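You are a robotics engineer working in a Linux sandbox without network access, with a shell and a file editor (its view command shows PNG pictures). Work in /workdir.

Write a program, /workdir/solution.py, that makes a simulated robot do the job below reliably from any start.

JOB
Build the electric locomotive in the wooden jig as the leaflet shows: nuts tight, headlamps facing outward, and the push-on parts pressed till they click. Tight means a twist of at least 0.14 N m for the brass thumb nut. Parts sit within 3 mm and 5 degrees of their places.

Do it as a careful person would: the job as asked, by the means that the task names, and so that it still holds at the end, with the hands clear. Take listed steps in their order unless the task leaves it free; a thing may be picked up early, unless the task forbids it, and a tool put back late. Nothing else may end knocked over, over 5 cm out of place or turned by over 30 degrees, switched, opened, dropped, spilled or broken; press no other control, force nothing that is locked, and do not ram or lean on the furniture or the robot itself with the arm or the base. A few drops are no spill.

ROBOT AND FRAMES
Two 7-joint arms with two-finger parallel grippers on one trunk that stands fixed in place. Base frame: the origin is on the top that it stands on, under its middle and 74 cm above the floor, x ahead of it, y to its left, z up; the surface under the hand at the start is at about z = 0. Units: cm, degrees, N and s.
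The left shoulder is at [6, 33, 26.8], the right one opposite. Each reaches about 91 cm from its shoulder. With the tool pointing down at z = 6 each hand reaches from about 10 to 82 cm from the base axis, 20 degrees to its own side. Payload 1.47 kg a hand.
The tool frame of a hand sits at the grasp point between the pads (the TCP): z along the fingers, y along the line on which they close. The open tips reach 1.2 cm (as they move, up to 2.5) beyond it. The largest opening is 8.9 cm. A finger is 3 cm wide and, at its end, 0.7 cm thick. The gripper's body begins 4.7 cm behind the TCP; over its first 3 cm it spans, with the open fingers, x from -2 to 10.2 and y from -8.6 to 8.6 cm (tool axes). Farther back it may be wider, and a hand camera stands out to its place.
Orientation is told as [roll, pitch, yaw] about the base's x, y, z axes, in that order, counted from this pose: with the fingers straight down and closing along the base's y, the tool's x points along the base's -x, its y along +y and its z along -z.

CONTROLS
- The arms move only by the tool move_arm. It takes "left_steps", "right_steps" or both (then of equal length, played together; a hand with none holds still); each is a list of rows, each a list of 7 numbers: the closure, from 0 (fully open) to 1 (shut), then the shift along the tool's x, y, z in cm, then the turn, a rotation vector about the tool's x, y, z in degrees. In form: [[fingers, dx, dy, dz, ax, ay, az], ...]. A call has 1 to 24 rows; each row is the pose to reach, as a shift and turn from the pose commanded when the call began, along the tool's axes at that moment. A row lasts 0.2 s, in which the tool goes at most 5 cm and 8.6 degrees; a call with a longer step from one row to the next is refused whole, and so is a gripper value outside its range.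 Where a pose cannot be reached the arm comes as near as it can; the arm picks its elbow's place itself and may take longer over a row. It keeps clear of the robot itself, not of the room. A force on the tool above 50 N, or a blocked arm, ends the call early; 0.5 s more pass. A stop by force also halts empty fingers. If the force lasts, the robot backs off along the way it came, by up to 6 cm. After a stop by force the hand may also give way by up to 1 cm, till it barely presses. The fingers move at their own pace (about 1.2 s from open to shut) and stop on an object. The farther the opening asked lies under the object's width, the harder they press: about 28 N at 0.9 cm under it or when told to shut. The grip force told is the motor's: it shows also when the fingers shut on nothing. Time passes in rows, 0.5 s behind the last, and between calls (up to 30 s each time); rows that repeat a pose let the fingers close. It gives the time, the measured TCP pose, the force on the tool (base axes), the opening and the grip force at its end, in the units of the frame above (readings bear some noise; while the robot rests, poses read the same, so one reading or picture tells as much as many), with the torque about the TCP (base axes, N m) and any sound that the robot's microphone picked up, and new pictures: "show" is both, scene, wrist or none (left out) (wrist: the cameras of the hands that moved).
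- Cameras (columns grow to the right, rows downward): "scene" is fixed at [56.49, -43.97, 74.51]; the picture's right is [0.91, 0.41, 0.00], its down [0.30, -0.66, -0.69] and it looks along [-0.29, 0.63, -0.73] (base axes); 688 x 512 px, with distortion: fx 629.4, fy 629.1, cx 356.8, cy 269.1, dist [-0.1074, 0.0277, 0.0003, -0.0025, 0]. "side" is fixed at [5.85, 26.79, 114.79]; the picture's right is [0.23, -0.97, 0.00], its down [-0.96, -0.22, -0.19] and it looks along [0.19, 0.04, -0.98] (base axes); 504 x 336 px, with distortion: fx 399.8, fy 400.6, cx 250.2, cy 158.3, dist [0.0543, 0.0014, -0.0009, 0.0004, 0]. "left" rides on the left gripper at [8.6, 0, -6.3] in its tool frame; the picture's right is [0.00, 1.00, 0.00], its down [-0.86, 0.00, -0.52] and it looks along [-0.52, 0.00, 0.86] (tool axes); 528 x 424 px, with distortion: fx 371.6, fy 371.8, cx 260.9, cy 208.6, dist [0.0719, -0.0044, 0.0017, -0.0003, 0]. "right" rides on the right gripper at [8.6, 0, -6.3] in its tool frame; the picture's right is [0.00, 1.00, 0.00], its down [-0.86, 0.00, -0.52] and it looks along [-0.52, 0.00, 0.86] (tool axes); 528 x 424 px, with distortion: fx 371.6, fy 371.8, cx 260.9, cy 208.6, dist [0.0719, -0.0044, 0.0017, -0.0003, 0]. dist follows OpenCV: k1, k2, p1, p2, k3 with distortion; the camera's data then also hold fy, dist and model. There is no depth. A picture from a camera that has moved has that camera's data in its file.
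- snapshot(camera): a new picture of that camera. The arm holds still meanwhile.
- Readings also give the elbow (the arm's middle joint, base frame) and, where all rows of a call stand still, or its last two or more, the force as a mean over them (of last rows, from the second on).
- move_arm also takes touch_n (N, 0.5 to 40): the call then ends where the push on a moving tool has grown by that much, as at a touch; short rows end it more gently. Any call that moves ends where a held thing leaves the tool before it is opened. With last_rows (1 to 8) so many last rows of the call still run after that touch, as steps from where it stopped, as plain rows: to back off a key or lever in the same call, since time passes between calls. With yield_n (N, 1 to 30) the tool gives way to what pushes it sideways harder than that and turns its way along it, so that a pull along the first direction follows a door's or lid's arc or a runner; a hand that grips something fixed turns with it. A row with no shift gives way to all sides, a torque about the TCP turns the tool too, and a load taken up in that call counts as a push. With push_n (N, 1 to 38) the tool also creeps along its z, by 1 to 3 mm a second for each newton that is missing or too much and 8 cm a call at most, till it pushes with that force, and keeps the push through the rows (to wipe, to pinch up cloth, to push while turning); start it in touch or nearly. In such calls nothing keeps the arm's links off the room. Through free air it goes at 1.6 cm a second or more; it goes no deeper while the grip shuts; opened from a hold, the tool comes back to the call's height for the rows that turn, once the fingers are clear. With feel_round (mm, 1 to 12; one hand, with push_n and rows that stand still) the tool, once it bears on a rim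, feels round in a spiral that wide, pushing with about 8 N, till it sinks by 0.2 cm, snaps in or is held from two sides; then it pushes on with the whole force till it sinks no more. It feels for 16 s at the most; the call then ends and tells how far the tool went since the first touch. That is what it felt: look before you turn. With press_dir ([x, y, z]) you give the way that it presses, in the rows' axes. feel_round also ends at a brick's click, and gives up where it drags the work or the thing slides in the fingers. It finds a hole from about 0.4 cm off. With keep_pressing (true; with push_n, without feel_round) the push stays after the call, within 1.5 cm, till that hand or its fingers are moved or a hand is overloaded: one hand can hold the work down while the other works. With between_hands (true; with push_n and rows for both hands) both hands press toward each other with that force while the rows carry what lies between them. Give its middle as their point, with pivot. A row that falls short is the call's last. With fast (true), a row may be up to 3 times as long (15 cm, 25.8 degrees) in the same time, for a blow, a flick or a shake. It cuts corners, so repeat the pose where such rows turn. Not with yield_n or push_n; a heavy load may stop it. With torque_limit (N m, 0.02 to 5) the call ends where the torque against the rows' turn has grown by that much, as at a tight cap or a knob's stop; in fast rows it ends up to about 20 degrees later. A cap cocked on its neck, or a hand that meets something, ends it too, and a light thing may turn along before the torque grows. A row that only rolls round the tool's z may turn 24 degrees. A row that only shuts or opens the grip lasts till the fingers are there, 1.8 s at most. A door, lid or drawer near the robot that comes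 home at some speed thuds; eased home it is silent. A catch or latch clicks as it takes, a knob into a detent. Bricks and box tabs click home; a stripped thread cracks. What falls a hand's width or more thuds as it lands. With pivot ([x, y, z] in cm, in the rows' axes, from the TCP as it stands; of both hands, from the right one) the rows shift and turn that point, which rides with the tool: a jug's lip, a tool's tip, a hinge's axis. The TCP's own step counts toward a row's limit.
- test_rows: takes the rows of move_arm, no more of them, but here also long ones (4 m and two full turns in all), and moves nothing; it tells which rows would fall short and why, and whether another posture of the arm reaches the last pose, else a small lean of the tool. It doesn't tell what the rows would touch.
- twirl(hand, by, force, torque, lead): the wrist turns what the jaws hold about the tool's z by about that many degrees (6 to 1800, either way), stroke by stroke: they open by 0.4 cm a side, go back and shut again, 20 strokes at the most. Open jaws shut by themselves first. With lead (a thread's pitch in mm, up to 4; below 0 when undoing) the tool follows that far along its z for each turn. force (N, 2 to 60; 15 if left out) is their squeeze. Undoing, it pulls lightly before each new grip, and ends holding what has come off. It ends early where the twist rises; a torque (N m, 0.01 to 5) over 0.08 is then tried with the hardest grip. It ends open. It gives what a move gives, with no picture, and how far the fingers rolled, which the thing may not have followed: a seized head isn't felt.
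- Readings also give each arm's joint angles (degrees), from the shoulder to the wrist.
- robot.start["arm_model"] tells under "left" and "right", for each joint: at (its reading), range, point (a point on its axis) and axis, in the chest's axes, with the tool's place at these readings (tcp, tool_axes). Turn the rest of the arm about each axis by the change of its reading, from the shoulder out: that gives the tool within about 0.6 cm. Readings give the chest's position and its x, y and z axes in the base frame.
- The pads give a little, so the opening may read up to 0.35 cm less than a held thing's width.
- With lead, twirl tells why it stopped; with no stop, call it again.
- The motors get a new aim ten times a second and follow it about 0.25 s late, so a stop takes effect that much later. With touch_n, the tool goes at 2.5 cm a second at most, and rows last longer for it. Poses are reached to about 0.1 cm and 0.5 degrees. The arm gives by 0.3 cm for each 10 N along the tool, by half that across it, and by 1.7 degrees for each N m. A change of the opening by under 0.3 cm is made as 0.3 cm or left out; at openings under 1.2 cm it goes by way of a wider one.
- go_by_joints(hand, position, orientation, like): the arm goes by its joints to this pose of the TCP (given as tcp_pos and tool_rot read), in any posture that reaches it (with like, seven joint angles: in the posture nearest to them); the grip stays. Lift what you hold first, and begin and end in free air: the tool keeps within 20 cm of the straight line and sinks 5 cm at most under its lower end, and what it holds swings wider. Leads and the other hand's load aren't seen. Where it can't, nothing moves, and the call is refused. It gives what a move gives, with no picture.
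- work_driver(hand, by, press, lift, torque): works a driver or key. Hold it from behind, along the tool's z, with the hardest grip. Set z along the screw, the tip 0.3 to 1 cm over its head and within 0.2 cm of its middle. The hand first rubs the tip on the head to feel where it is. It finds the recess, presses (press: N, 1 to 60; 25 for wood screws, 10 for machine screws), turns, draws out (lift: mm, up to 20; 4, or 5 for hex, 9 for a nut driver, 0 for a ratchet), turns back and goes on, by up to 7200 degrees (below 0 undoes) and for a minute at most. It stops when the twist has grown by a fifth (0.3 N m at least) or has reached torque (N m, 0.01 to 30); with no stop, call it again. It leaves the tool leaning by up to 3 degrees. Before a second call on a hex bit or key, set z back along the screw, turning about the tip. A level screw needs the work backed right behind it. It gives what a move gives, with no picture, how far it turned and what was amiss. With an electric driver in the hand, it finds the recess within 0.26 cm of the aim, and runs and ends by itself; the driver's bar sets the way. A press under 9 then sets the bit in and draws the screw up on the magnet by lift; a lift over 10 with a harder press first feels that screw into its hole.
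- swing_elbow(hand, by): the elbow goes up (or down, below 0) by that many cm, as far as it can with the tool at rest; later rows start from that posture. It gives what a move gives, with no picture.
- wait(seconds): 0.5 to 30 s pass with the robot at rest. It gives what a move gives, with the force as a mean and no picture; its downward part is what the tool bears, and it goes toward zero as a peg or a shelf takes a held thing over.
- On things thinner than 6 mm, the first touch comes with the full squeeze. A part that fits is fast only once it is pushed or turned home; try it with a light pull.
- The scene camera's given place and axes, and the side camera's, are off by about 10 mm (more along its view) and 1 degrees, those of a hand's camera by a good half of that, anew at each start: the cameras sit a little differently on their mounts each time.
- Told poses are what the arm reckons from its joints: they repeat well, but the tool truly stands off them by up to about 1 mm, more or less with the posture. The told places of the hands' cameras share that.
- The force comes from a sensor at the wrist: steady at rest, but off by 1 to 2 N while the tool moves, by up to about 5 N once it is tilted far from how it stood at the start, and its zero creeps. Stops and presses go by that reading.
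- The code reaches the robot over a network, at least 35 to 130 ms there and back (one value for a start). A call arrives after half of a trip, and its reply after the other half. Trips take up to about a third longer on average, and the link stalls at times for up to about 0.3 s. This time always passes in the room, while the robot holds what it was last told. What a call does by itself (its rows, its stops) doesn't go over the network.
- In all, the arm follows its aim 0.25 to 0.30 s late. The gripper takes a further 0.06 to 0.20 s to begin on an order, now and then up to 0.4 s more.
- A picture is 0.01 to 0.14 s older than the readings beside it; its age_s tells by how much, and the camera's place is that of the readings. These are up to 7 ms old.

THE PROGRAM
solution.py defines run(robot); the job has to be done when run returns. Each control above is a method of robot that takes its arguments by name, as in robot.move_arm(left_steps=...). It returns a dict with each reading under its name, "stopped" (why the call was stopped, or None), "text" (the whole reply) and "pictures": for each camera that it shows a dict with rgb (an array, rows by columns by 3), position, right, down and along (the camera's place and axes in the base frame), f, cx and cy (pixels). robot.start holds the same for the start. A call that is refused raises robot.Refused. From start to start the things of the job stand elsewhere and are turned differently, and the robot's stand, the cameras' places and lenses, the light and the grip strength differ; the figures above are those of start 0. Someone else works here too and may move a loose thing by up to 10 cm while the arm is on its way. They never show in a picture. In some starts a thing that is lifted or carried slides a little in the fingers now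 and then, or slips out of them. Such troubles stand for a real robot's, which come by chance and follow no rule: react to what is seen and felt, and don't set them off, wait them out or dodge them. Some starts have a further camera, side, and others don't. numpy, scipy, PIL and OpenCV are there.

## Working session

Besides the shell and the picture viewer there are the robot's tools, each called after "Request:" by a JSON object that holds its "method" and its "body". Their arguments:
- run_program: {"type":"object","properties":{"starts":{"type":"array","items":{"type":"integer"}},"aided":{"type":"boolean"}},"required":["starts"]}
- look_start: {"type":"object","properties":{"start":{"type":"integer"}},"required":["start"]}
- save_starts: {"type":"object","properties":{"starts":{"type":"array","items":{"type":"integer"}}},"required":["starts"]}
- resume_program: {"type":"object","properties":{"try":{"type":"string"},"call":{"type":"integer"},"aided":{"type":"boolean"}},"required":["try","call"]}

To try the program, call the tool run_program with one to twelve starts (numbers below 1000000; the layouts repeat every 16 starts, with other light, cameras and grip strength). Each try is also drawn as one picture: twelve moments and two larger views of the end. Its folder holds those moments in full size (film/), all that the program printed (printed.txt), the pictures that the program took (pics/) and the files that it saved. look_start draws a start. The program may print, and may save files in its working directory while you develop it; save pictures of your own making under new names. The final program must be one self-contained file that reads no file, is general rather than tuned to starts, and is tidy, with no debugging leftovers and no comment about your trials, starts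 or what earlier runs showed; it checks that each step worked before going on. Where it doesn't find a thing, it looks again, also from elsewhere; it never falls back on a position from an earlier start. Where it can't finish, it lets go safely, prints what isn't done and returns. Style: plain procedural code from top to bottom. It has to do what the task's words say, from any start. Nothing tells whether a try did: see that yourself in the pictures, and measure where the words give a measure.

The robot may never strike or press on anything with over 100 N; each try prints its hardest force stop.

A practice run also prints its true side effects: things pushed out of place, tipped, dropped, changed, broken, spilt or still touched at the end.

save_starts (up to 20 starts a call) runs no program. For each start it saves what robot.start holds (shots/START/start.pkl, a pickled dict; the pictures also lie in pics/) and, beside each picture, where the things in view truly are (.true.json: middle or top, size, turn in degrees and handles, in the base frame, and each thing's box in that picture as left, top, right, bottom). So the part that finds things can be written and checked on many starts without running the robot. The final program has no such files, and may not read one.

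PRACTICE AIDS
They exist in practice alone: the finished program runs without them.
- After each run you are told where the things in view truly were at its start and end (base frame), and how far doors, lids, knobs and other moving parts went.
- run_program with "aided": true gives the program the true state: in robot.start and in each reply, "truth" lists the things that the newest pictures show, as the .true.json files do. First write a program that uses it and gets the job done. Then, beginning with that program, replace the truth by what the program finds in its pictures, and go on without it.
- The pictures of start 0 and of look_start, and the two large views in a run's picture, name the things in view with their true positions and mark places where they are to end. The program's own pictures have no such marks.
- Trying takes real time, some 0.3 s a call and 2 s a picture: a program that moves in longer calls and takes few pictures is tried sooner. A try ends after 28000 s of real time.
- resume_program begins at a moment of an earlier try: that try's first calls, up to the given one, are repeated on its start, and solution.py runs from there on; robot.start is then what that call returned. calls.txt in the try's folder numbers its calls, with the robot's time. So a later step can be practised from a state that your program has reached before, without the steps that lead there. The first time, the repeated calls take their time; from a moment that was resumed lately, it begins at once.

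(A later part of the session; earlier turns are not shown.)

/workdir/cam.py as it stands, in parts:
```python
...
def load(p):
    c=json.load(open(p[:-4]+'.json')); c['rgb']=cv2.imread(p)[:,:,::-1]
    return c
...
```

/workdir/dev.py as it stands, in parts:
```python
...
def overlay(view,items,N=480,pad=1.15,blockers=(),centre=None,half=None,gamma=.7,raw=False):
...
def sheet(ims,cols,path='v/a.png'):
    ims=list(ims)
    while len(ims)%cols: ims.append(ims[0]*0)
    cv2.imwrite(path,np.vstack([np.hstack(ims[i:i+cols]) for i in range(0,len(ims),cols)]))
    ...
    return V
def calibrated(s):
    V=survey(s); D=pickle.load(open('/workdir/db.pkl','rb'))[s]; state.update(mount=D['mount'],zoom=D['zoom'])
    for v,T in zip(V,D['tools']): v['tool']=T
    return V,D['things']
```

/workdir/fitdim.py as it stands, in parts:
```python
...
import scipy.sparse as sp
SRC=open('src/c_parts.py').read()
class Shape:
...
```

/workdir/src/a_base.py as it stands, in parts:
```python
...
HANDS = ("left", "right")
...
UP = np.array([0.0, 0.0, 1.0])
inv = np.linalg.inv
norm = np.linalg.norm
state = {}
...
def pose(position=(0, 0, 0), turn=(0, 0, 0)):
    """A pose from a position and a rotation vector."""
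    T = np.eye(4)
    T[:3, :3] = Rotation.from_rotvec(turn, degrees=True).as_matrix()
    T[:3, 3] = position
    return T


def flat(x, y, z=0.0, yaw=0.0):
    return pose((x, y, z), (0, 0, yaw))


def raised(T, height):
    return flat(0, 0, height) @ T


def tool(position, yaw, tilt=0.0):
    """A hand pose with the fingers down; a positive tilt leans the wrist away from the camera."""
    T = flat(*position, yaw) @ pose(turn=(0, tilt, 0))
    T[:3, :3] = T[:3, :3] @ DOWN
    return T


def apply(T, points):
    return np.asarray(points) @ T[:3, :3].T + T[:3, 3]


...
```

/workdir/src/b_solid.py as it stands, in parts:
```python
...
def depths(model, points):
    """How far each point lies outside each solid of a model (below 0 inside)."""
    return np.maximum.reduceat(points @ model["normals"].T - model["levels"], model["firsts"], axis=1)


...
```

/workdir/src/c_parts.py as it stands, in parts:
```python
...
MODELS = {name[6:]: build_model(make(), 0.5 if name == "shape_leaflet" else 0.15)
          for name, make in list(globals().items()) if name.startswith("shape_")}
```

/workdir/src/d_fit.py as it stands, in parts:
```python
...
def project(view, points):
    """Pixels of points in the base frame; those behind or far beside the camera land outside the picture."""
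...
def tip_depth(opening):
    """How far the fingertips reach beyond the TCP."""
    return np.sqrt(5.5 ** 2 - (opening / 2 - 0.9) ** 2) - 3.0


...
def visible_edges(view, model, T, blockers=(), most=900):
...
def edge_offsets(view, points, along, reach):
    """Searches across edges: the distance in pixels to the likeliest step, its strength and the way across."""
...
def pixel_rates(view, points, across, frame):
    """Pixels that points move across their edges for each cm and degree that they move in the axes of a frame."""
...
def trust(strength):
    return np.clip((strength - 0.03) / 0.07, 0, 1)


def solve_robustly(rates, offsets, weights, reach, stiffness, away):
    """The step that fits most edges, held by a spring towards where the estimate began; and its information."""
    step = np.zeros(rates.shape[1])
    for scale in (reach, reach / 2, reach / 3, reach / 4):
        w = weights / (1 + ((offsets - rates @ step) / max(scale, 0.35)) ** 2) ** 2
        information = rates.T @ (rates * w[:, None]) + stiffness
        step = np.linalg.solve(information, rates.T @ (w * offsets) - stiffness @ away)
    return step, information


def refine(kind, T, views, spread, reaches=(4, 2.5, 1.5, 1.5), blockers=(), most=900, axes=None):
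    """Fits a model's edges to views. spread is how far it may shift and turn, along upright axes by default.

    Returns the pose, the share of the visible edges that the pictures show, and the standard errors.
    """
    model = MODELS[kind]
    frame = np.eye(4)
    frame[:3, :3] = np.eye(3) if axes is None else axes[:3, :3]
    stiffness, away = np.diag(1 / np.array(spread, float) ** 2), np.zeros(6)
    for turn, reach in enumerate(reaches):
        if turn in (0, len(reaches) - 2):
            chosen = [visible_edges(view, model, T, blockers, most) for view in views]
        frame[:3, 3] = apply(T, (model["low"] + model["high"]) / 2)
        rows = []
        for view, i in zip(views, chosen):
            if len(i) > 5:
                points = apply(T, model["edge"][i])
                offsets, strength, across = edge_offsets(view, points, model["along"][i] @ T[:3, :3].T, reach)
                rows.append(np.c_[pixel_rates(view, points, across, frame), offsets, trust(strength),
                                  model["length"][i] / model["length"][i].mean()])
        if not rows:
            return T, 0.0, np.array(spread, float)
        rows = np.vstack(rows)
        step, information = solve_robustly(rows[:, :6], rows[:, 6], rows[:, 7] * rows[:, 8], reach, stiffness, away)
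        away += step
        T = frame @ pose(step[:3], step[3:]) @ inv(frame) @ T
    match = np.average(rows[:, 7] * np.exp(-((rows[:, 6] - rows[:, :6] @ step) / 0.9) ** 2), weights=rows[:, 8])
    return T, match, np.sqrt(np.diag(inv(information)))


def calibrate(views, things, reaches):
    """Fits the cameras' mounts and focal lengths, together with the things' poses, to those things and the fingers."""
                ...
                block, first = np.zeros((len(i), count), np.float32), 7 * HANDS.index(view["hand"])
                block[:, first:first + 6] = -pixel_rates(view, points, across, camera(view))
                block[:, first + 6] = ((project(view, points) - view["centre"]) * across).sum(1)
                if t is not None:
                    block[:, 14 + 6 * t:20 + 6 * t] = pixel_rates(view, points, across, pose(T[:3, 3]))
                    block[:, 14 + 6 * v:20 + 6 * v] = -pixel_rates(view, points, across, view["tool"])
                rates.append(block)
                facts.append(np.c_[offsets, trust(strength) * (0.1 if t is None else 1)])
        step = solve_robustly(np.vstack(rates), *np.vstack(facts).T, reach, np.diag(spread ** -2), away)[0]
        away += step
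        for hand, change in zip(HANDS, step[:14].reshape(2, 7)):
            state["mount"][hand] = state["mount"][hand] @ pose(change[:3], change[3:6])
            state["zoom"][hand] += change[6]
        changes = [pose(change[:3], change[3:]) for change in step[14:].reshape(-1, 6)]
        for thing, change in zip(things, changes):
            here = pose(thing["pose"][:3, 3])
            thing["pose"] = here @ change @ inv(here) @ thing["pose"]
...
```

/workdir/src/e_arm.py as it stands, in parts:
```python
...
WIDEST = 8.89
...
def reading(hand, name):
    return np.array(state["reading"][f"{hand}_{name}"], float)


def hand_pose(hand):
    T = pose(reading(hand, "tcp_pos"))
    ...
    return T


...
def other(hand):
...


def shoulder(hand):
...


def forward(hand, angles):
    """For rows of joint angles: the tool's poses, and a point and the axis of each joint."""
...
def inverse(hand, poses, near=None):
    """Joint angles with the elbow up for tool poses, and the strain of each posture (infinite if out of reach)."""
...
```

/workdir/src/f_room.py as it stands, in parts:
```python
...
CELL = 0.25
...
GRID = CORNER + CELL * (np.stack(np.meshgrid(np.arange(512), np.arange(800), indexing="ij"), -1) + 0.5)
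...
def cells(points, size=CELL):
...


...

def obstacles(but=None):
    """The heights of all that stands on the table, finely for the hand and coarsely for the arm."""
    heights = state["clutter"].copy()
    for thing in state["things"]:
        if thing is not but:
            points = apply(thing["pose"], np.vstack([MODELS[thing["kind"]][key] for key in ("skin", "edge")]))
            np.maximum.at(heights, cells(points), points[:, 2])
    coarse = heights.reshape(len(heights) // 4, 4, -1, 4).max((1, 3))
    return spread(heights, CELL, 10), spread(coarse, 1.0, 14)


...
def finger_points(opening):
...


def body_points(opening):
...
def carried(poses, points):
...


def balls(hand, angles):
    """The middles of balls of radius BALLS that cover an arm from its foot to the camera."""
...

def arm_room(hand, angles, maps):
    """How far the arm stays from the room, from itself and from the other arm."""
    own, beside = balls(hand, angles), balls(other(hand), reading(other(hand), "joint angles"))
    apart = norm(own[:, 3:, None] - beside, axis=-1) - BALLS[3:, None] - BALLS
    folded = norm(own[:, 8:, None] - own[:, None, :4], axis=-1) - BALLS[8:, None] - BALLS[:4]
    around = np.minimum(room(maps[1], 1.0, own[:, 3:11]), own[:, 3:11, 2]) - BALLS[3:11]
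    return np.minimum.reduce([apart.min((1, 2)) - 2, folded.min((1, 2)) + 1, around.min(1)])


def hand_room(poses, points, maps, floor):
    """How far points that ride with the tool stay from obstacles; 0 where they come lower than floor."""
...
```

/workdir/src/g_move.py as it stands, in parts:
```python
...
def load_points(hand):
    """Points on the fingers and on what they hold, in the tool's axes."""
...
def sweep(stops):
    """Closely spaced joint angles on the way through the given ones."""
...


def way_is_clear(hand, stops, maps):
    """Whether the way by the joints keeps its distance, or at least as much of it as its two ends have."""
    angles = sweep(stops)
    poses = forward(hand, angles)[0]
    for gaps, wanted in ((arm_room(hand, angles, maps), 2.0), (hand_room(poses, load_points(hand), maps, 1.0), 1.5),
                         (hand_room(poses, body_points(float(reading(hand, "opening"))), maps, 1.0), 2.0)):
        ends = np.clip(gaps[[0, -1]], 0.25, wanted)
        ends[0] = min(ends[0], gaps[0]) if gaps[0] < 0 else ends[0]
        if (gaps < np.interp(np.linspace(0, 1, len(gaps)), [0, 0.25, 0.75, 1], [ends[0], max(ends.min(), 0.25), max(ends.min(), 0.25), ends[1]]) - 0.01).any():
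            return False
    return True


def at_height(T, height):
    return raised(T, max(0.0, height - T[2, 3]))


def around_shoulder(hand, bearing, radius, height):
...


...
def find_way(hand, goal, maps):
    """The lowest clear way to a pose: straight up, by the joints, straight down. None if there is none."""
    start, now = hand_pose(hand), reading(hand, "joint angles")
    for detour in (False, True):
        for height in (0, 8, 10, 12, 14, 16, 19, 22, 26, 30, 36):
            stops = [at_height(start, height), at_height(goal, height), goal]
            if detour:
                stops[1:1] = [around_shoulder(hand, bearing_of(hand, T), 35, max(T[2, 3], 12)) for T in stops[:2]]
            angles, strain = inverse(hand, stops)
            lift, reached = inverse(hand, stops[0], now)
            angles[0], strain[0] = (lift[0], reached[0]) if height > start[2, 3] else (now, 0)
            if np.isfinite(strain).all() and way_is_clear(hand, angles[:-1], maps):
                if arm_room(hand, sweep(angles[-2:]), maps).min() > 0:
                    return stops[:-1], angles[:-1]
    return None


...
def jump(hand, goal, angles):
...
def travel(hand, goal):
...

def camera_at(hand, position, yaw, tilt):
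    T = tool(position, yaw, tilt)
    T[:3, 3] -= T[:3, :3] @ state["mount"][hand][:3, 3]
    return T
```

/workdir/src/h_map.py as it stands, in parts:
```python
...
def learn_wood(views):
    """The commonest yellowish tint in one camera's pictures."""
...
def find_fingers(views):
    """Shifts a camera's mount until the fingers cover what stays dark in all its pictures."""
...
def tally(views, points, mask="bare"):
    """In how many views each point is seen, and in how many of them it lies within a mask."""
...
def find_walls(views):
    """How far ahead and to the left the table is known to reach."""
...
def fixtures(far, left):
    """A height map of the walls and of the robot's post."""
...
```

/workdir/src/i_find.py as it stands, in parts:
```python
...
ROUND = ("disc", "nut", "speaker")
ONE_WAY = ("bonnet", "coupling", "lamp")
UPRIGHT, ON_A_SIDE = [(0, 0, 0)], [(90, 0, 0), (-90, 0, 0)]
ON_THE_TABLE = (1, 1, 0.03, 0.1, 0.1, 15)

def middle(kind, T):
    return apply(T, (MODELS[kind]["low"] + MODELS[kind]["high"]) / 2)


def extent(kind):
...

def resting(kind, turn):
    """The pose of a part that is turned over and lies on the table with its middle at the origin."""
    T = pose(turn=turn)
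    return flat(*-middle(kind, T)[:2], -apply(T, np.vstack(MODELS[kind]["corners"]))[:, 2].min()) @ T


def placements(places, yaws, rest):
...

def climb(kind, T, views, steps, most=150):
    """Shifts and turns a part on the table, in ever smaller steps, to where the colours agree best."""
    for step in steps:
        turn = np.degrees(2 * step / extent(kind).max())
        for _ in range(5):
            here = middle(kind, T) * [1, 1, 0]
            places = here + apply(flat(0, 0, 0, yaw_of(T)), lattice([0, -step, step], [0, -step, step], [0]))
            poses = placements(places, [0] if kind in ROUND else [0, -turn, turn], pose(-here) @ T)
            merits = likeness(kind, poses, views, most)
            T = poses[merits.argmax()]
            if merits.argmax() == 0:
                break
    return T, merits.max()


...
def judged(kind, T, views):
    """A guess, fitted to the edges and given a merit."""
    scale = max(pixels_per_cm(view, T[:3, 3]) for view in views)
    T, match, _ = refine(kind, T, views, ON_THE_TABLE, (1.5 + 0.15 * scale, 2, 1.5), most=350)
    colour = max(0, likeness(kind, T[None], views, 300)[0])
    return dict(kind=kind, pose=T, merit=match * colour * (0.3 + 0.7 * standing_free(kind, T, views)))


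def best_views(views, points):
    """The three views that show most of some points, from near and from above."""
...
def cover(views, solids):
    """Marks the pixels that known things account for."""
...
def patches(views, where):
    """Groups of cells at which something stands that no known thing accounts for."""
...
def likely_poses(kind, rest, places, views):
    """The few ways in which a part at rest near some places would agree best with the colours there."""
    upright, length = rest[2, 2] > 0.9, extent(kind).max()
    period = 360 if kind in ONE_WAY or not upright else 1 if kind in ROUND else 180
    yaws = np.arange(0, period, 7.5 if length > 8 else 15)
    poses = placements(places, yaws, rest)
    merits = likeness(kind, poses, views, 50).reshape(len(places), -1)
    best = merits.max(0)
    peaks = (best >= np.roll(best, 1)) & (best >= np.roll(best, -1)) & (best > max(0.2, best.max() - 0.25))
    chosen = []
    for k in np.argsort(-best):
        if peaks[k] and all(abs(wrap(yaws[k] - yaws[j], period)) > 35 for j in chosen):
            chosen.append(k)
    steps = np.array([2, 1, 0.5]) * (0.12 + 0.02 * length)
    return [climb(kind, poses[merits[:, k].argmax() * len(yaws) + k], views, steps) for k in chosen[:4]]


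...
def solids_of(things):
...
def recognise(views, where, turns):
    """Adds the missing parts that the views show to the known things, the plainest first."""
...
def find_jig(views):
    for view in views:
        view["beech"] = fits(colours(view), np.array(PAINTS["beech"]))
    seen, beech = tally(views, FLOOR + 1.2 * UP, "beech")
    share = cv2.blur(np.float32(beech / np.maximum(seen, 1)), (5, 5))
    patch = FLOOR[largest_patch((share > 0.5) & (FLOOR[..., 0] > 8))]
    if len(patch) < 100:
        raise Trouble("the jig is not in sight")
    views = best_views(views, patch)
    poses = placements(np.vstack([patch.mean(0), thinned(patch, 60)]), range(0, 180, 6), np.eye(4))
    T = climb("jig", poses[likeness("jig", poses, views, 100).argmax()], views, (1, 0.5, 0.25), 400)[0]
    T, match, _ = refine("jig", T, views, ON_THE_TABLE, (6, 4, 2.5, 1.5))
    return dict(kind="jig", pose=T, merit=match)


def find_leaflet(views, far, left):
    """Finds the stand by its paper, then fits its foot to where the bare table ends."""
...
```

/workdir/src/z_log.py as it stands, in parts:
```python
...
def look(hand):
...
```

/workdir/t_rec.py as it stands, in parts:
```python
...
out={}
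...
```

View /workdir/v/a.png

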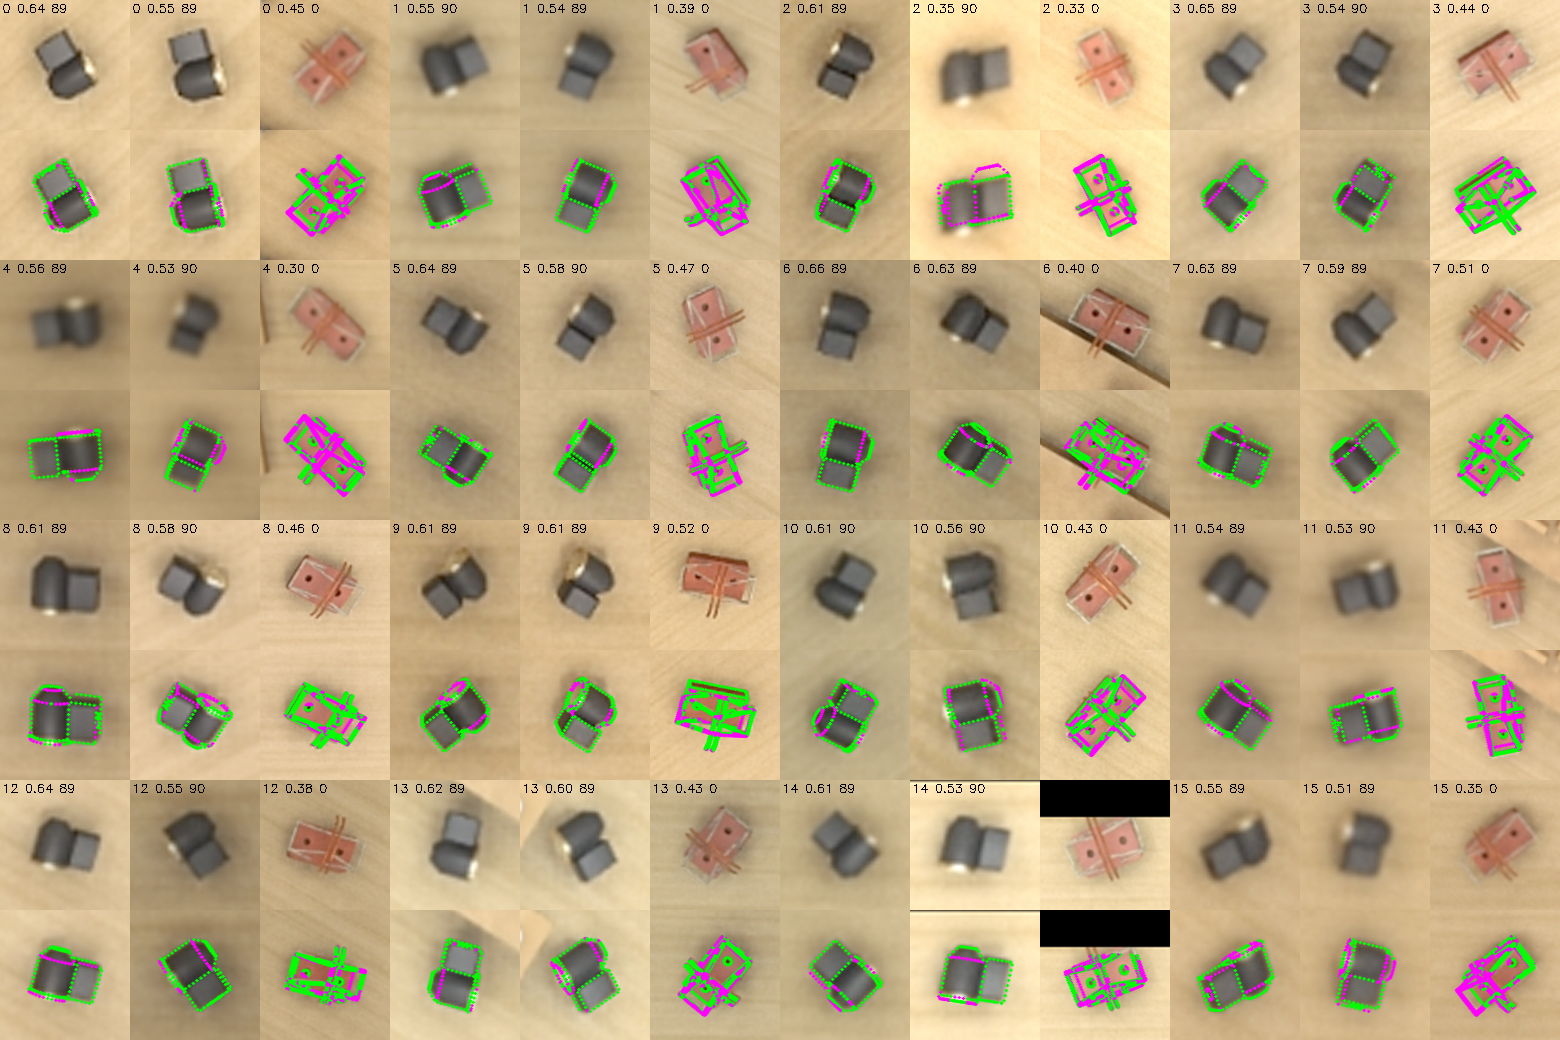

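```bash
cd /workdir
python - <<'E'
s=open('src/d_fit.py').read()
a=s.index('def refine'); b=s.index('def calibrate')
s=s[:a]+'''def refine(solids, views, spread, reaches, blockers=(), most=900, axes=np.eye(4)):
    """Fits the edges of pairs of kind and pose to views, moving all of them as one.

    spread is how far they may shift and turn along the given axes, reaches how many pixels each round searches.
    Returns the change of pose and the share of the visible edges that the pictures show.
    """
    frame, change, away = axes.copy(), np.eye(4), np.zeros(6)
    frame[:3, 3] = np.mean([middle(kind, T) for kind, T in solids], 0)
    stiffness = np.diag(np.array(spread, float) ** -2)
    for turn, reach in enumerate(reaches):
        moved = [(kind, change @ T) for kind, T in solids]
        if turn in (0, len(reaches) - 2):
            chosen = [(view, k, visible_edges(view, MODELS[kind], T, moved[:k] + moved[k + 1:] + list(blockers), most))
                      for view in views for k, (kind, T) in enumerate(moved)]
        rows = []
        for view, k, i in chosen:
            model, T = MODELS[moved[k][0]], moved[k][1]
            if len(i) > 5:
                points = apply(T, model["edge"][i])
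                offsets, strength, across = edge_offsets(view, points, model["along"][i] @ T[:3, :3].T, reach)
                rows.append(np.c_[pixel_rates(view, points, across, frame), offsets, trust(strength),
                                  model["length"][i] / model["length"][i].mean()])
        if not rows:
            return change, 0.0
        rates, offsets, trusted, lengths = (np.vstack(rows)[:, k] for k in (slice(6), 6, 7, 8))
        step = solve_robustly(rates, offsets, trusted * lengths, reach, stiffness, away)
        away += step
        change = frame @ pose(step[:3], step[3:]) @ inv(frame) @ change
    leeway = 0.7 + 0.02 * norm(rates[:, :3], axis=1)
    return change, np.average(trusted * np.exp(-((offsets - rates @ step) / leeway) ** 2), weights=lengths)


'''+s[b:]
s=s.replace("np.diag(spread ** -2), away)[0]","np.diag(spread ** -2), away)").replace("    return step, information\n","    return step\n").replace("where the estimate began; and its information.","where the estimate began.")
open('src/d_fit.py','w').write(s)

s=open('src/i_find.py').read()
a=s.index('def middle'); b=s.index('def resting')
moved=s[a:b]; s=s[:a]+s[b:]
open('src/c_parts.py','a').write('\n\n'+moved.rstrip()+'\n')
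s=s.replace('''    T, match, _ = refine(kind, T, views, ON_THE_TABLE, (1.5 + 0.15 * scale, 2, 1.5), most=350)
''','''    change, match = refine([(kind, T)], views, ON_THE_TABLE, 1.2 + scale * np.array([0.2, 0.1, 0.04, 0.03]), most=350)
    T = change @ T
''').replace('''    T, match, _ = refine("jig", T, views, ON_THE_TABLE, (6, 4, 2.5, 1.5))
    return dict(kind="jig", pose=T, merit=match)''','''    change, match = refine([("jig", T)], views, ON_THE_TABLE, (6, 4, 2.5, 1.5))
    return dict(kind="jig", pose=change @ T, merit=match)''')
s=s.replace("views, steps) for k in chosen[:4]]","views, steps, int(80 + 16 * length))\n            for k in chosen[:4]]").replace("def climb(kind, T, views, steps, most=150)","def climb(kind, T, views, steps, most)")
open('src/i_find.py','w').write(s)

s=open('src/f_room.py').read()
s=s.replace('''    heights = state["clutter"].copy()
    for thing in state["things"]:
        if thing is not but:
            points = apply(thing["pose"], np.vstack([MODELS[thing["kind"]][key] for key in ("skin", "edge")]))
            np.maximum.at(heights, cells(points), points[:, 2])
''','''    heights = state["clutter"].copy()
    for thing in on_the_table():
        if thing is not but:
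            stamp(heights, thing["kind"], thing["pose"])
''').replace('''def obstacles(''','''def stamp(heights, kind, T):
    points = apply(T, np.vstack([MODELS[kind]["skin"], MODELS[kind]["edge"]]))
    np.maximum.at(heights, cells(points), points[:, 2])


def on_the_table():
    return [thing for thing in state["things"] if not any(held and held[0] is thing for held in state["held"].values())]


def obstacles(''')
s=s.replace('''def arm_room(hand, angles, maps):''','''def arm_room(hand, angles, maps, other_angles):''').replace('''balls(other(hand), reading(other(hand), "joint angles"))''','''balls(other(hand), other_angles)''')
open('src/f_room.py','w').write(s)

s=open('src/g_move.py').read()
a=s.index('def way_is_clear'); b=s.index('def at_height')
s=s[:a]+'''def way_is_clear(hand, stops, maps):
    """Whether the way by the joints keeps its distance, or at least as much of it as its two ends have."""
    angles = sweep(stops)
    poses = forward(hand, angles)[0]
    for gaps, wanted in ((arm_room(hand, angles, maps, reading(other(hand), "joint angles")), 2.0),
                         (hand_room(poses, load_points(hand), maps, 1.0), 1.5),
                         (hand_room(poses, body_points(float(reading(hand, "opening"))), maps, 1.0), 2.0)):
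        first = gaps[0] if gaps[0] < 0 else np.clip(gaps[0], 0.25, wanted)
        last = np.clip(gaps[-1], 0.25, wanted)
        between = max(min(first, last), 0.25)
        if (gaps + 0.01 < np.interp(np.linspace(0, 4, len(gaps)), [0, 1, 3, 4], [first, between, between, last])).any():
            return False
    return True


'''+s[b:]
s=s.replace("arm_room(hand, sweep(angles[-2:]), maps).min()","arm_room(hand, sweep(angles[-2:]), maps, reading(other(hand), \"joint angles\")).min()")
s=s.replace('''def camera_at''','''def parking(hand):
    return around_shoulder(hand, 15 if hand == "left" else -45, 27, 38)


def park(hand):
    if norm(hand_pose(hand)[:3, 3] - parking(hand)[:3, 3]) > 2:
        travel(hand, parking(hand))


def camera_at''')
open('src/g_move.py','w').write(s)
E
cat > src/j_survey.py <<'E'


# ---------------------------------------------------------------- looking the table over

# Where the cameras go, 42 cm up: x, y, yaw and tilt. Those of the second round need to know where the walls are.
LOOKOUTS = dict(left=[(33, 33, 180, 5), (34, 4, 140, 8), (50, 4, 150, 30), (52, 34, 180, 30), (33, 36, 70, 10)],
                right=[(33, -33, 180, 5), (30, -8, 210, 8), (50, -4, 210, 30), (52, -34, 180, 30), (42, -54, 150, 22)])
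FAR_LOOKOUTS = [(46, 56, 215, 25), (22, 66, 245, 15), (50, 76, 225, 30), (20, 86, 255, 28)]


def look_from(hand, goals):
    """Pictures from those of the poses that the arm can get to."""
    park(other(hand))
    views = []
    for goal in goals:
        if find_way(hand, goal, obstacles()):
            travel(hand, goal)
            views.append(look(hand))
    return views


def tour(hand, lookouts, shift=0.0):
    return look_from(hand, [camera_at(hand, (x - shift, y + shift, 42), yaw + 3 * shift, tilt) for x, y, yaw, tilt in lookouts])


def work_area():
    reach = np.min([norm(GRID - shoulder(hand)[:2], axis=-1) for hand in HANDS], 0)
    return (fixtures(*state["walls"]) == 0) & (GRID[..., 0] > -8) & (reach > 7) & (reach < 84)


def map_clutter(views, where):
    """Enters the walls, the leaflet and whatever else the views show there but is no known thing."""
    cover(views, solids_of(on_the_table()) + [("leaflet", state["leaflet"])])
    heights = np.zeros(where.shape, np.float32)
    for patch in patches(views, where):
        if len(patch) * CELL ** 2 > 1.5:
            levels = np.arange(1.0, 16)
            solid = np.cumprod(tally(views, patch[:, None] * [1, 1, 0] + levels[:, None] * UP)[1] == 0, axis=1)
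            heights[cells(patch)] = solid.sum(1) + 1
    seen = np.zeros(where.shape, bool)
    seen[where] = tally(views, np.insert(GRID[where], 2, 0, 1))[0] > 0
    state["unknown"] = np.where(seen, heights, state["unknown"])
    stand = np.zeros(where.shape, np.float32)
    stamp(stand, "leaflet", state["leaflet"])
    state["clutter"] = np.maximum.reduce([fixtures(*state["walls"]), cv2.dilate(stand, np.ones((4, 4))), state["unknown"]])


def first_survey():
    """Finds the walls, the leaflet, the jig and the parts, and calibrates the cameras on them."""
    for hand in HANDS:
        T = around_shoulder(hand, 0, 33, 33)
        jump(hand, T, inverse(hand, T)[0][0])
    views = []
    for hand in HANDS[::-1]:
        own = tour(hand, LOOKOUTS[hand])
        find_fingers(own)
        state["wood"][hand] = learn_wood(own)
        views += own
    calibrate(views, [], (4, 3, 2, 1.5))
    state["clutter"] = fixtures(*find_walls(views))
    views += tour("left", FAR_LOOKOUTS)
    state["walls"] = find_walls(views)
    jig = find_jig(views)
    calibrate(views, [jig], (5, 3, 2))
    state.update(things=[jig], leaflet=find_leaflet(views, *state["walls"]), unknown=np.float32(6) * work_area())
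    recognise(views, work_area(), as_laid_out)
    calibrate(views, state["things"], (4, 3, 2, 1.5))
    map_clutter(views, work_area())
    state["frame"] = raised(jig["pose"], 2.55)
E
cat > src/k_plan.py <<'E'


# ---------------------------------------------------------------- choosing hand, grip and way

# Ways to hold each part: the turn of the hand from closing across the part's y, the width, the offset of the
# pads along the part, and the heights of the fingertips and of the top of the gripped faces.
GRIPS = dict(chassis=[(0, 2.4, 0, 0.35, 2.2)], wheelset=[(0, 3.8, 0, 0.7, 2.4)], motor=[(0, 1.7, 0, 1.05, 1.7)],
             footplate=[(0, 5.8, 0, 0.35, 1.4)], disc=[(0, 3.4, 0, 0.55, 1.4)], nut=[(0, 2.2, 0, 0.3, 1.1)],
             board=[(90, 2.6, 0, 0.3, 1.0)], speaker=[(0, 2.2, 0, 0.5, 1.4)],
             cab=[(0, 5.6, 0, 3.0, 5.2), (90, 5.9, 0, 3.0, 5.2)], bonnet=[(0, 4.4, 0, 1.0, 2.5)],
             coupling=[(0, 1.2, 1.0, 0.35, 1.5)], roof=[(0, 2.8, 0, 1.5, 2.1), (90, 4.0, 0, 1.55, 2.1)],
             pantograph=[(0, 2.2, 0, 0.2, 0.9)], lamp=[(0, 1.2, 0, 0.25, 2.0)])
# Further ways that serve only to carry a part to a better place.
CARRYING = dict(board=[(0, 4.1, 0, 0.3, 1.0)], bonnet=[(90, 6.2, 0, 1.2, 3.0)], coupling=[(0, 1.2, 0, 0.35, 1.5)],
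                pantograph=[(90, 3.6, 0, 0.2, 1.1)], lamp=[(90, 1.52, 0, 0.8, 2.0)], motor=[(0, 1.7, 0, 0.4, 1.7)],
                chassis=[(0, 2.4, 2.4, 1.3, 2.8), (0, 2.4, -2.4, 1.3, 2.8)], roof=[(90, 6.6, 0, 0.4, 1.4)])
ALL_WAYS_UP = UPRIGHT + ON_A_SIDE + [(0, 90, 0), (0, -90, 0), (180, 0, 0)]
HOVER = 6.0


def tip_places(kind, way):
    """Where the fingertips may stand in the plane of the pads: lean, offset, height and a penalty."""
    turn, _, offset, tip, top = way
    corners = apply(flat(0, 0, 0, -turn), np.vstack(MODELS[kind]["corners"]))[:, ::2]
    low, high, centre = corners.min(0), corners.max(0), np.array([offset, (tip + top) / 2])
    found = [(0, offset + shift, tip + rise, 1.5 * abs(shift) + 3 * rise / (top - tip))
             for shift in (0, -0.5, 0.5, -0.9, 0.9) for rise in (0, 0.4 * (top - tip))]
    for lean in np.outer([1, -1], [15, 30, 45, 58, 90, 122, 135, 150, 180]).ravel():
        back = np.array([np.sin(np.radians(lean)), np.cos(np.radians(lean))])
        margin = 1.4 * np.abs(back[::-1]) + 0.1
        first, last = np.where(back > 0.01, low + margin, -np.inf), np.where(back < -0.01, high - margin, np.inf)
        if abs(lean) < 20:
            first[0], last[0] = -np.inf, np.inf
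        point = np.clip(centre - back * min(0.7, (top - tip) / 2), first, last)
        depth, aside = (centre - point) @ back, (centre - point) @ (back[::-1] * [1, -1])
        if depth > -0.25 and abs(aside) < 1.3:
            found.append((lean, *point, 2 + 4 * max(0, 0.4 - depth) + abs(aside) / 2))
    return found


def grips_of(kind):
    """Poses of the tool in a part's axes, with the widths, penalties and whether the part can be fitted from there."""
    found = []
    for number, way in enumerate(GRIPS[kind] + CARRYING.get(kind, [])):
        for k, (lean, offset, height, penalty) in enumerate(tip_places(kind, way)):
            for flip in (0, 180):
                G = flat(0, 0, 0, way[0]) @ pose((offset, 0, height), (0, lean, 0)) @ tool((0, 0, tip_depth(way[1])), flip)
                if depths(MODELS[kind], apply(G, body_points(way[1]))).min() > 0.4:
                    found.append((G, way[1], penalty, k == 0 and number < len(GRIPS[kind])))
    return [np.array(column) for column in zip(*found)]


def likenesses(kind, T):
    """All poses in which a part looks as it does in the given one."""
    period = 15 if kind in ROUND else 360 if kind in ONE_WAY else 180
    return np.array([T @ flat(0, 0, 0, yaw) for yaw in range(0, 360, period)])


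def finger_room(poses, width, maps):
    """The room that the fingers have, opened a little or well beyond a width."""
    low = carried(poses, finger_points(width))[..., 2].min(1) < 0.0
    return np.array([hand_room(poses, finger_points(min(width + spare, WIDEST)), maps, -1) * ~low for spare in (0.6, 1.4)])


def grip_costs(places, grips, maps, seats=False):
    """For each place of a part, hand and grip: how awkward it is to hold the part there (infinite if impossible)."""
    poses = places[:, None] @ grips[0]
    cost = np.where((poses[..., 2, 2] < -0.45) & (poses[..., 2, 0] > -0.68) & (grips[3] | (not seats)), 0.0, np.inf)
    for width in set(grips[1]):
        chosen = np.isfinite(cost) & (grips[1] == width)
        body = hand_room(poses[chosen], body_points(min(width + 1.4, WIDEST)), maps, 0.6)
        fingers = np.ones((2, len(body))) if seats else finger_room(poses[chosen], width, maps)
        cost[chosen] = np.where((body > 0.3) & (fingers[0] > 0), 0.6 * np.clip(2 - body, 0, 2)
                                + 2 * np.clip(0.75 - fingers, 0, 1).sum(0), np.inf)
    costs = np.full((len(places), 2, len(grips[0])), np.inf)
    for k, hand in enumerate(HANDS):
        wrist = norm(poses[..., :3, 3] - 25 * poses[..., :3, 2] - shoulder(hand), axis=-1)
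        chosen = np.isfinite(cost) & (wrist < 80) & (wrist > 12)
        if chosen.any():
            angles, strain = inverse(hand, poses[chosen])
            clear = arm_room(hand, angles, maps, inverse(other(hand), parking(other(hand)))[0])
            costs[:, k][chosen] = np.where(clear > 0.5, cost[chosen] + strain + 0.5 * np.clip(3 - clear, 0, 3), np.inf)
    return costs.reshape(len(places), -1)


def free_spots(thing, maps):
    """Places with room round them: near the part, between the arms and in front of each."""
    taken = (maps[0][..., 0] > 0) | ~work_area() | (GRID[..., 0] < 4)
    distance = cv2.distanceTransform(np.uint8(~taken), cv2.DIST_L2, 5) * CELL - norm(extent(thing["kind"])[:2]) / 2
    spots = []
    for anchor in (middle(thing["kind"], thing["pose"])[:2], (40, 0), (20, 0), (40, 30), (40, -30), (25, 60)):
        cost = np.where(distance > 1.5, norm(GRID - anchor, axis=-1) + 5 * np.clip(5 - distance, 0, None), np.inf)
        spot = GRID.reshape(-1, 2)[cost.argmin()]
        if np.isfinite(cost.min()) and all(norm(spot - other_spot) > 6 for other_spot in spots):
            spots.append(spot)
    return spots


def plan(thing, seats):
    """The first move on the easiest way of a part to one of its seats, with stops on the table where needed."""
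    kind, maps = thing["kind"], obstacles(thing)
    grips = grips_of(kind)
    starts = likenesses(kind, thing["pose"])[:12 if kind in ROUND else 1]
    goals = np.vstack([likenesses(kind, seat) for seat in seats])
    penalty = np.tile(grips[2], 2)
    taking = grip_costs(starts, grips, maps) + penalty
    leaving = grip_costs(goals, grips, maps, seats=True)
    if (taking.min(0) + leaving.min(0)).min() > 7:
        lying = pose(-middle(kind, thing["pose"]) * [1, 1, 0]) @ thing["pose"]
        rests = [resting(kind, (0, 0, 0))] + [lying] * int(lying[2, 2] < 0.9)
        rests += [resting(kind, turn) for turn in ALL_WAYS_UP[1:5] if lying[2, 2] < -0.5]
        stops = np.vstack([placements(free_spots(thing, maps), range(0, 360, 45), rest) for rest in rests])
        at_stops = grip_costs(stops, grips, maps) + 0.02 * norm(stops[:, :2, 3] - starts[0, :2, 3], axis=1)[:, None]
        onward = np.full(len(stops), np.inf)
        for _ in range(4):
            onward = 5 + (at_stops + penalty + np.minimum(leaving.min(0), (at_stops + onward[:, None]).min(0))).min(1)
        leaving = np.vstack([leaving, at_stops + onward[:, None]])
        goals = np.vstack([goals, stops])
    total = taking.min(0) + leaving.min(0)
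    best = total.argmin()
    k, goal = best % len(grips[0]), leaving[:, best].argmin()
    return dict(thing=thing, cost=total[best], hand=HANDS[best // len(grips[0])], grip=grips[0][k], width=grips[1][k],
                start=starts[taking[:, best].argmin()], goal=goals[goal],
                seated=goal < len(seats) * len(likenesses(kind, seats[0])))
E
cat > t.py <<'E'
exec(open('dev.py').read())
STEPS = [("chassis", 0, 0), ("wheelset", 3.6, -0.5), ("motor", 0, 1.2), ("footplate", 0, 1.8), ("disc", 6.4, 3.2), ("nut", 6.4, 4.6), ("board", 0, 3.2), ("speaker", 0, 4.2), ("cab", 0, 3.2), ("bonnet", 6.075, 3.2), ("coupling", 10.75, 2.18), ("roof", 0, 7.7), ("pantograph", 0, 9.8), ("lamp", 8.095, 6.45)]
for s in map(int,sys.argv[1:]):
    V,th=calibrated(s); D=pickle.load(open('db.pkl','rb'))[s]; state.update(things=th,leaflet=D['leaflet'],walls=D['walls']); state['unknown']=np.float32(6)*work_area()
    t=time.process_time(); map_clutter(V,work_area()); F=raised(th[0]['pose'],2.55); out=[]
    for kind,x,z in STEPS:
        seats=[F@flat(0,0,0,y)@flat(x,0,z) for y in ((0,180) if x else (0,))]
        while seats:
            loose=[a for a in th if a['kind']==kind and not a.get('seated')]; a=loose[0]; txt=kind[:4]+':'
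            for n in range(6):
                p=plan(a,seats); txt+=p['hand'][0].upper()+('%.0f'%p['cost'])+('' if abs((p['start']@p['grip'])[2,0])<.1 else '/%d'%np.degrees(np.arcsin((p['start']@p['grip'])[2,0])))+' '
                if not np.isfinite(p['cost']): a['pose']=seats[0]; break
                a['pose']=p['goal']
                if p['seated']: break
            a['seated']=True; seats=[S for S in seats if norm(S[:3,3]-a['pose'][:3,3])>1]; out.append(txt)
    print(s,''.join(out),round(time.process_time()-t),flush=True)
E
cp t.py t_plan.py; export OMP_NUM_THREADS=1 OPENBLAS_NUM_THREADS=1; python t.py 0 1 2 3 4 5 6 7 > o0 2>&1 & python t.py 8 9 10 11 12 13 14 15 > o1 2>&1; wait; cat o0 o1
```

```text
0 chas:R12/-29 L2 whee:L2 whee:L10/-30 L2 moto:L4 foot:L2 disc:L1 disc:L1 nut:L1 nut:L2 boar:L11 L2 spea:L12/-30 L2 cab:L3 bonn:R1 bonn:L1 coup:L2 coup:L2 roof:L9/-15 L1 pant:L1 lamp:R11/-31 R0 lamp:R11/-31 L1  19
1 chas:L0 whee:R0 whee:R10/-15 L0 moto:R10 L0 foot:L0 disc:R0 disc:L1 nut:R0 nut:L12/-15 L0 boar:L0 spea:L12/-29 L0 cab:L2 bonn:R14/29 R1 bonn:L8 L0 coup:L15/29 L1 coup:R4 roof:R10/-29 R1 pant:L13/45 L0 lamp:R11/60 R0 lamp:L20 L12/-31 L0  29
2 chas:L4 whee:L3 whee:L4 moto:L11/-30 L1 foot:L2 disc:L1 disc:L2 nut:L1 nut:L1 boar:L2 spea:L1 cab:R10/14 L1 bonn:R3 bonn:L1 coup:Linf coup:L12 R1 roof:L3 pant:L10/-14 L1 lamp:R12/-31 R0 lamp:R26/32 R11/60 L1  25
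3 chas:L0 whee:R0 whee:R0 moto:R0 foot:L0 disc:R9/-30 L0 disc:L1 nut:L1 nut:R0 boar:R10/14 R0 spea:R8/-14 L0 cab:L8/-30 L0 bonn:R1 bonn:R0 coup:Linf coup:R1 roof:L0 pant:R10 R0 lamp:R12/-31 R0 lamp:L20 R10/60 R0  20
4 chas:L0 whee:R1 whee:R0 moto:R0 foot:L0 disc:R9/-29 R0 disc:R0 nut:R0 nut:R9/-15 L0 boar:R6 R0 spea:L0 cab:L0 bonn:R1 bonn:R0 coup:Linf coup:L1 roof:R0 pant:L0 lamp:R12/-31 L0 lamp:R13/60 R0  15
5 chas:R0 whee:Linf whee:R0 moto:R1 foot:R0 disc:Linf disc:L1 nut:L1 nut:R2 boar:L11/-29 L1 spea:L2 cab:R8 R0 bonn:L9/44 R0 bonn:L1 coup:R1 coup:L10/-30 R1 roof:R0 pant:L0 lamp:R11/59 R0 lamp:R12/60 R1  22
6 chas:R0 whee:R0 whee:R0 moto:Linf foot:L1 disc:R10/-29 R0 disc:R3 nut:R2 nut:L0 boar:L0 spea:L0 cab:R9 R0 bonn:L0 bonn:L1 coup:R1 coup:Linf roof:R0 pant:L11/-29 R0 lamp:R10/-31 R0 lamp:R13/-31 R0  16
7 chas:L2 whee:R1 whee:R7 L0 moto:L0 foot:L0 disc:R9/-29 L0 disc:R0 nut:R0 nut:L0 boar:L0 spea:R0 cab:R9/-30 R0 bonn:L0 bonn:R0 coup:L1 coup:Linf roof:R0 pant:R9 R0 lamp:L19 R10/-31 R0 lamp:R13/-31 L0  19
8 chas:L0 whee:R10/45 L0 whee:R1 moto:R0 foot:L0 disc:L9/-14 R0 disc:L0 nut:L1 nut:R11/30 R0 boar:R0 spea:L1 cab:L0 bonn:L0 bonn:R0 coup:R1 coup:L1 roof:L0 pant:R11/-14 R0 lamp:R13/-31 R0 lamp:Linf  18
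9 chas:L3 whee:L9 L1 whee:Linf moto:Linf foot:R14/45 L0 disc:L9/-15 L0 disc:L1 nut:L0 nut:L1 boar:L0 spea:L14/-30 L1 cab:L8/-29 L0 bonn:L1 bonn:L1 coup:Linf coup:L2 roof:L0 pant:L10/-15 L0 lamp:R13/-31 L0 lamp:L11/59 L1  21
10 chas:R0 whee:R8 R0 whee:L9/-30 R0 moto:R11/30 R0 foot:R0 disc:L1 disc:L3 nut:R10/15 R0 nut:L12/-30 R0 boar:L3 spea:L1 cab:Linf bonn:R1 bonn:L3 coup:R1 coup:R4 roof:R0 pant:L1 lamp:R20 L11/-32 R0 lamp:Linf  17
11 chas:R1 whee:R7 R0 whee:R1 moto:L10/-30 R0 foot:Linf disc:L1 disc:L0 nut:L0 nut:R0 boar:L0 spea:L0 cab:L1 bonn:L0 bonn:R2 coup:R1 coup:L1 roof:R0 pant:Linf lamp:R11/-31 R0 lamp:R13/-32 R0  14
12 chas:R0 whee:R12/45 R0 whee:R2 moto:L0 foot:R0 disc:L9/-14 L1 disc:L10/-29 L1 nut:R1 nut:R10/14 R0 boar:L1 spea:R1 cab:R0 bonn:R1 bonn:L0 coup:R10/-15 L1 coup:L4 roof:L8 L0 pant:R1 lamp:L10/-31 L0 lamp:R11/-32 R0  18
13 chas:R0 whee:R9/30 L0 whee:R0 moto:L1 foot:R0 disc:L0 disc:R0 nut:R0 nut:L0 boar:L0 spea:L0 cab:R9/-30 R0 bonn:R0 bonn:L0 coup:R2 coup:L9/-30 L1 roof:R1 pant:L9/15 R0 lamp:R20/-31 R0 lamp:Linf  14
14 chas:R0 whee:R0 whee:R2 moto:R8/15 R0 foot:R0 disc:L0 disc:L2 nut:L8/-15 R0 nut:R2 boar:L0 spea:R1 cab:L8/-30 L0 bonn:L0 bonn:L8/-30 R1 coup:R1 coup:L1 roof:R0 pant:L0 lamp:R17 R10/59 R0 lamp:R11/60 R0  19
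15 chas:L9/-29 L0 whee:R10/-14 R0 whee:R0 moto:L1 foot:R12/-30 R2 disc:R0 disc:L8/-14 L0 nut:R0 nut:L0 boar:R11/29 R0 spea:R8 R0 cab:R0 bonn:L1 bonn:R8/-30 R1 coup:R1 coup:R8 L1 roof:R0 pant:L0 lamp:R11/-31 R0 lamp:R17 R10/-31 R0  28
```

```bash
cd /workdir && cat > t.py <<'E'
exec(open('dev.py').read())
ORDER=list(KIT); ims=[]
for s,kind in ((2,'coupling'),(3,'coupling'),(4,'coupling'),(5,'wheelset'),(5,'disc'),(6,'motor'),(6,'coupling'),(7,'coupling'),(8,'lamp'),(9,'wheelset'),(9,'motor'),(9,'coupling'),(10,'cab'),(10,'lamp'),(11,'footplate'),(11,'pantograph'),(13,'lamp')):
    V,th=calibrated(s); D=pickle.load(open('db.pkl','rb'))[s]; state.update(things=th,leaflet=D['leaflet'],walls=D['walls']); state['unknown']=np.float32(6)*work_area()
    map_clutter(V,work_area()); state['things']=[a for a in th if a['kind']=='jig' or ORDER.index(a['kind'])>=ORDER.index(kind)]
    for a in th:
        if a['kind']==kind:
            maps=obstacles(a); c=grip_costs(likenesses(kind,a['pose'])[:12],grips_of(kind),maps)
            if np.isfinite(c.min()): continue
            H=maps[0][...,0].astype(np.float32); im=cv2.applyColorMap(np.uint8(np.clip(H*25,0,255)),cv2.COLORMAP_VIRIDIS); im[state['unknown']>0]=(0,0,255)
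            im[cells(apply(a['pose'],MODELS[kind]['skin']))]=255
            i,j=cells(a['pose'][:3,3]); im=cv2.resize(cv2.getRectSubPix(im,(81,81),(float(j),float(i)))[::-1,::-1],(243,243),interpolation=cv2.INTER_NEAREST)
            cv2.putText(im,f"{s} {kind} {a['pose'][:2,3].round()}",(2,12),0,.45,(255,255,255))
            v=best_views(V,apply(a['pose'],MODELS[kind]['skin'][::9]))[0]
            ims.append(np.vstack([im,overlay(v,[(kind,a['pose'])],N=243,centre=project(v,a['pose'][:3,3]),half=70,raw=True)]))
sheet(ims,6)
E
python t.py
```

```text
Traceback (most recent call last):
  File "/workdir/t.py", line 14, in <module>
    v=best_views(V,apply(a['pose'],MODELS[kind]['skin'][::9]))[0]
      ~~~~~~~~~~~~~~~~~~~~~~~~~~~~~~~~~~~~~~~~~~~~~~~~~~~~~~~~^^^
IndexError: list index out of range
```

View /workdir/v/a.png

```text
The path /workdir/v/a.png does not exist. Please provide a valid path.
```

```bash
cd /workdir && sed -i "s/            v=best_views/            cover(V,[]); v=best_views/" t.py && python t.py
```

```text
(no output)
```

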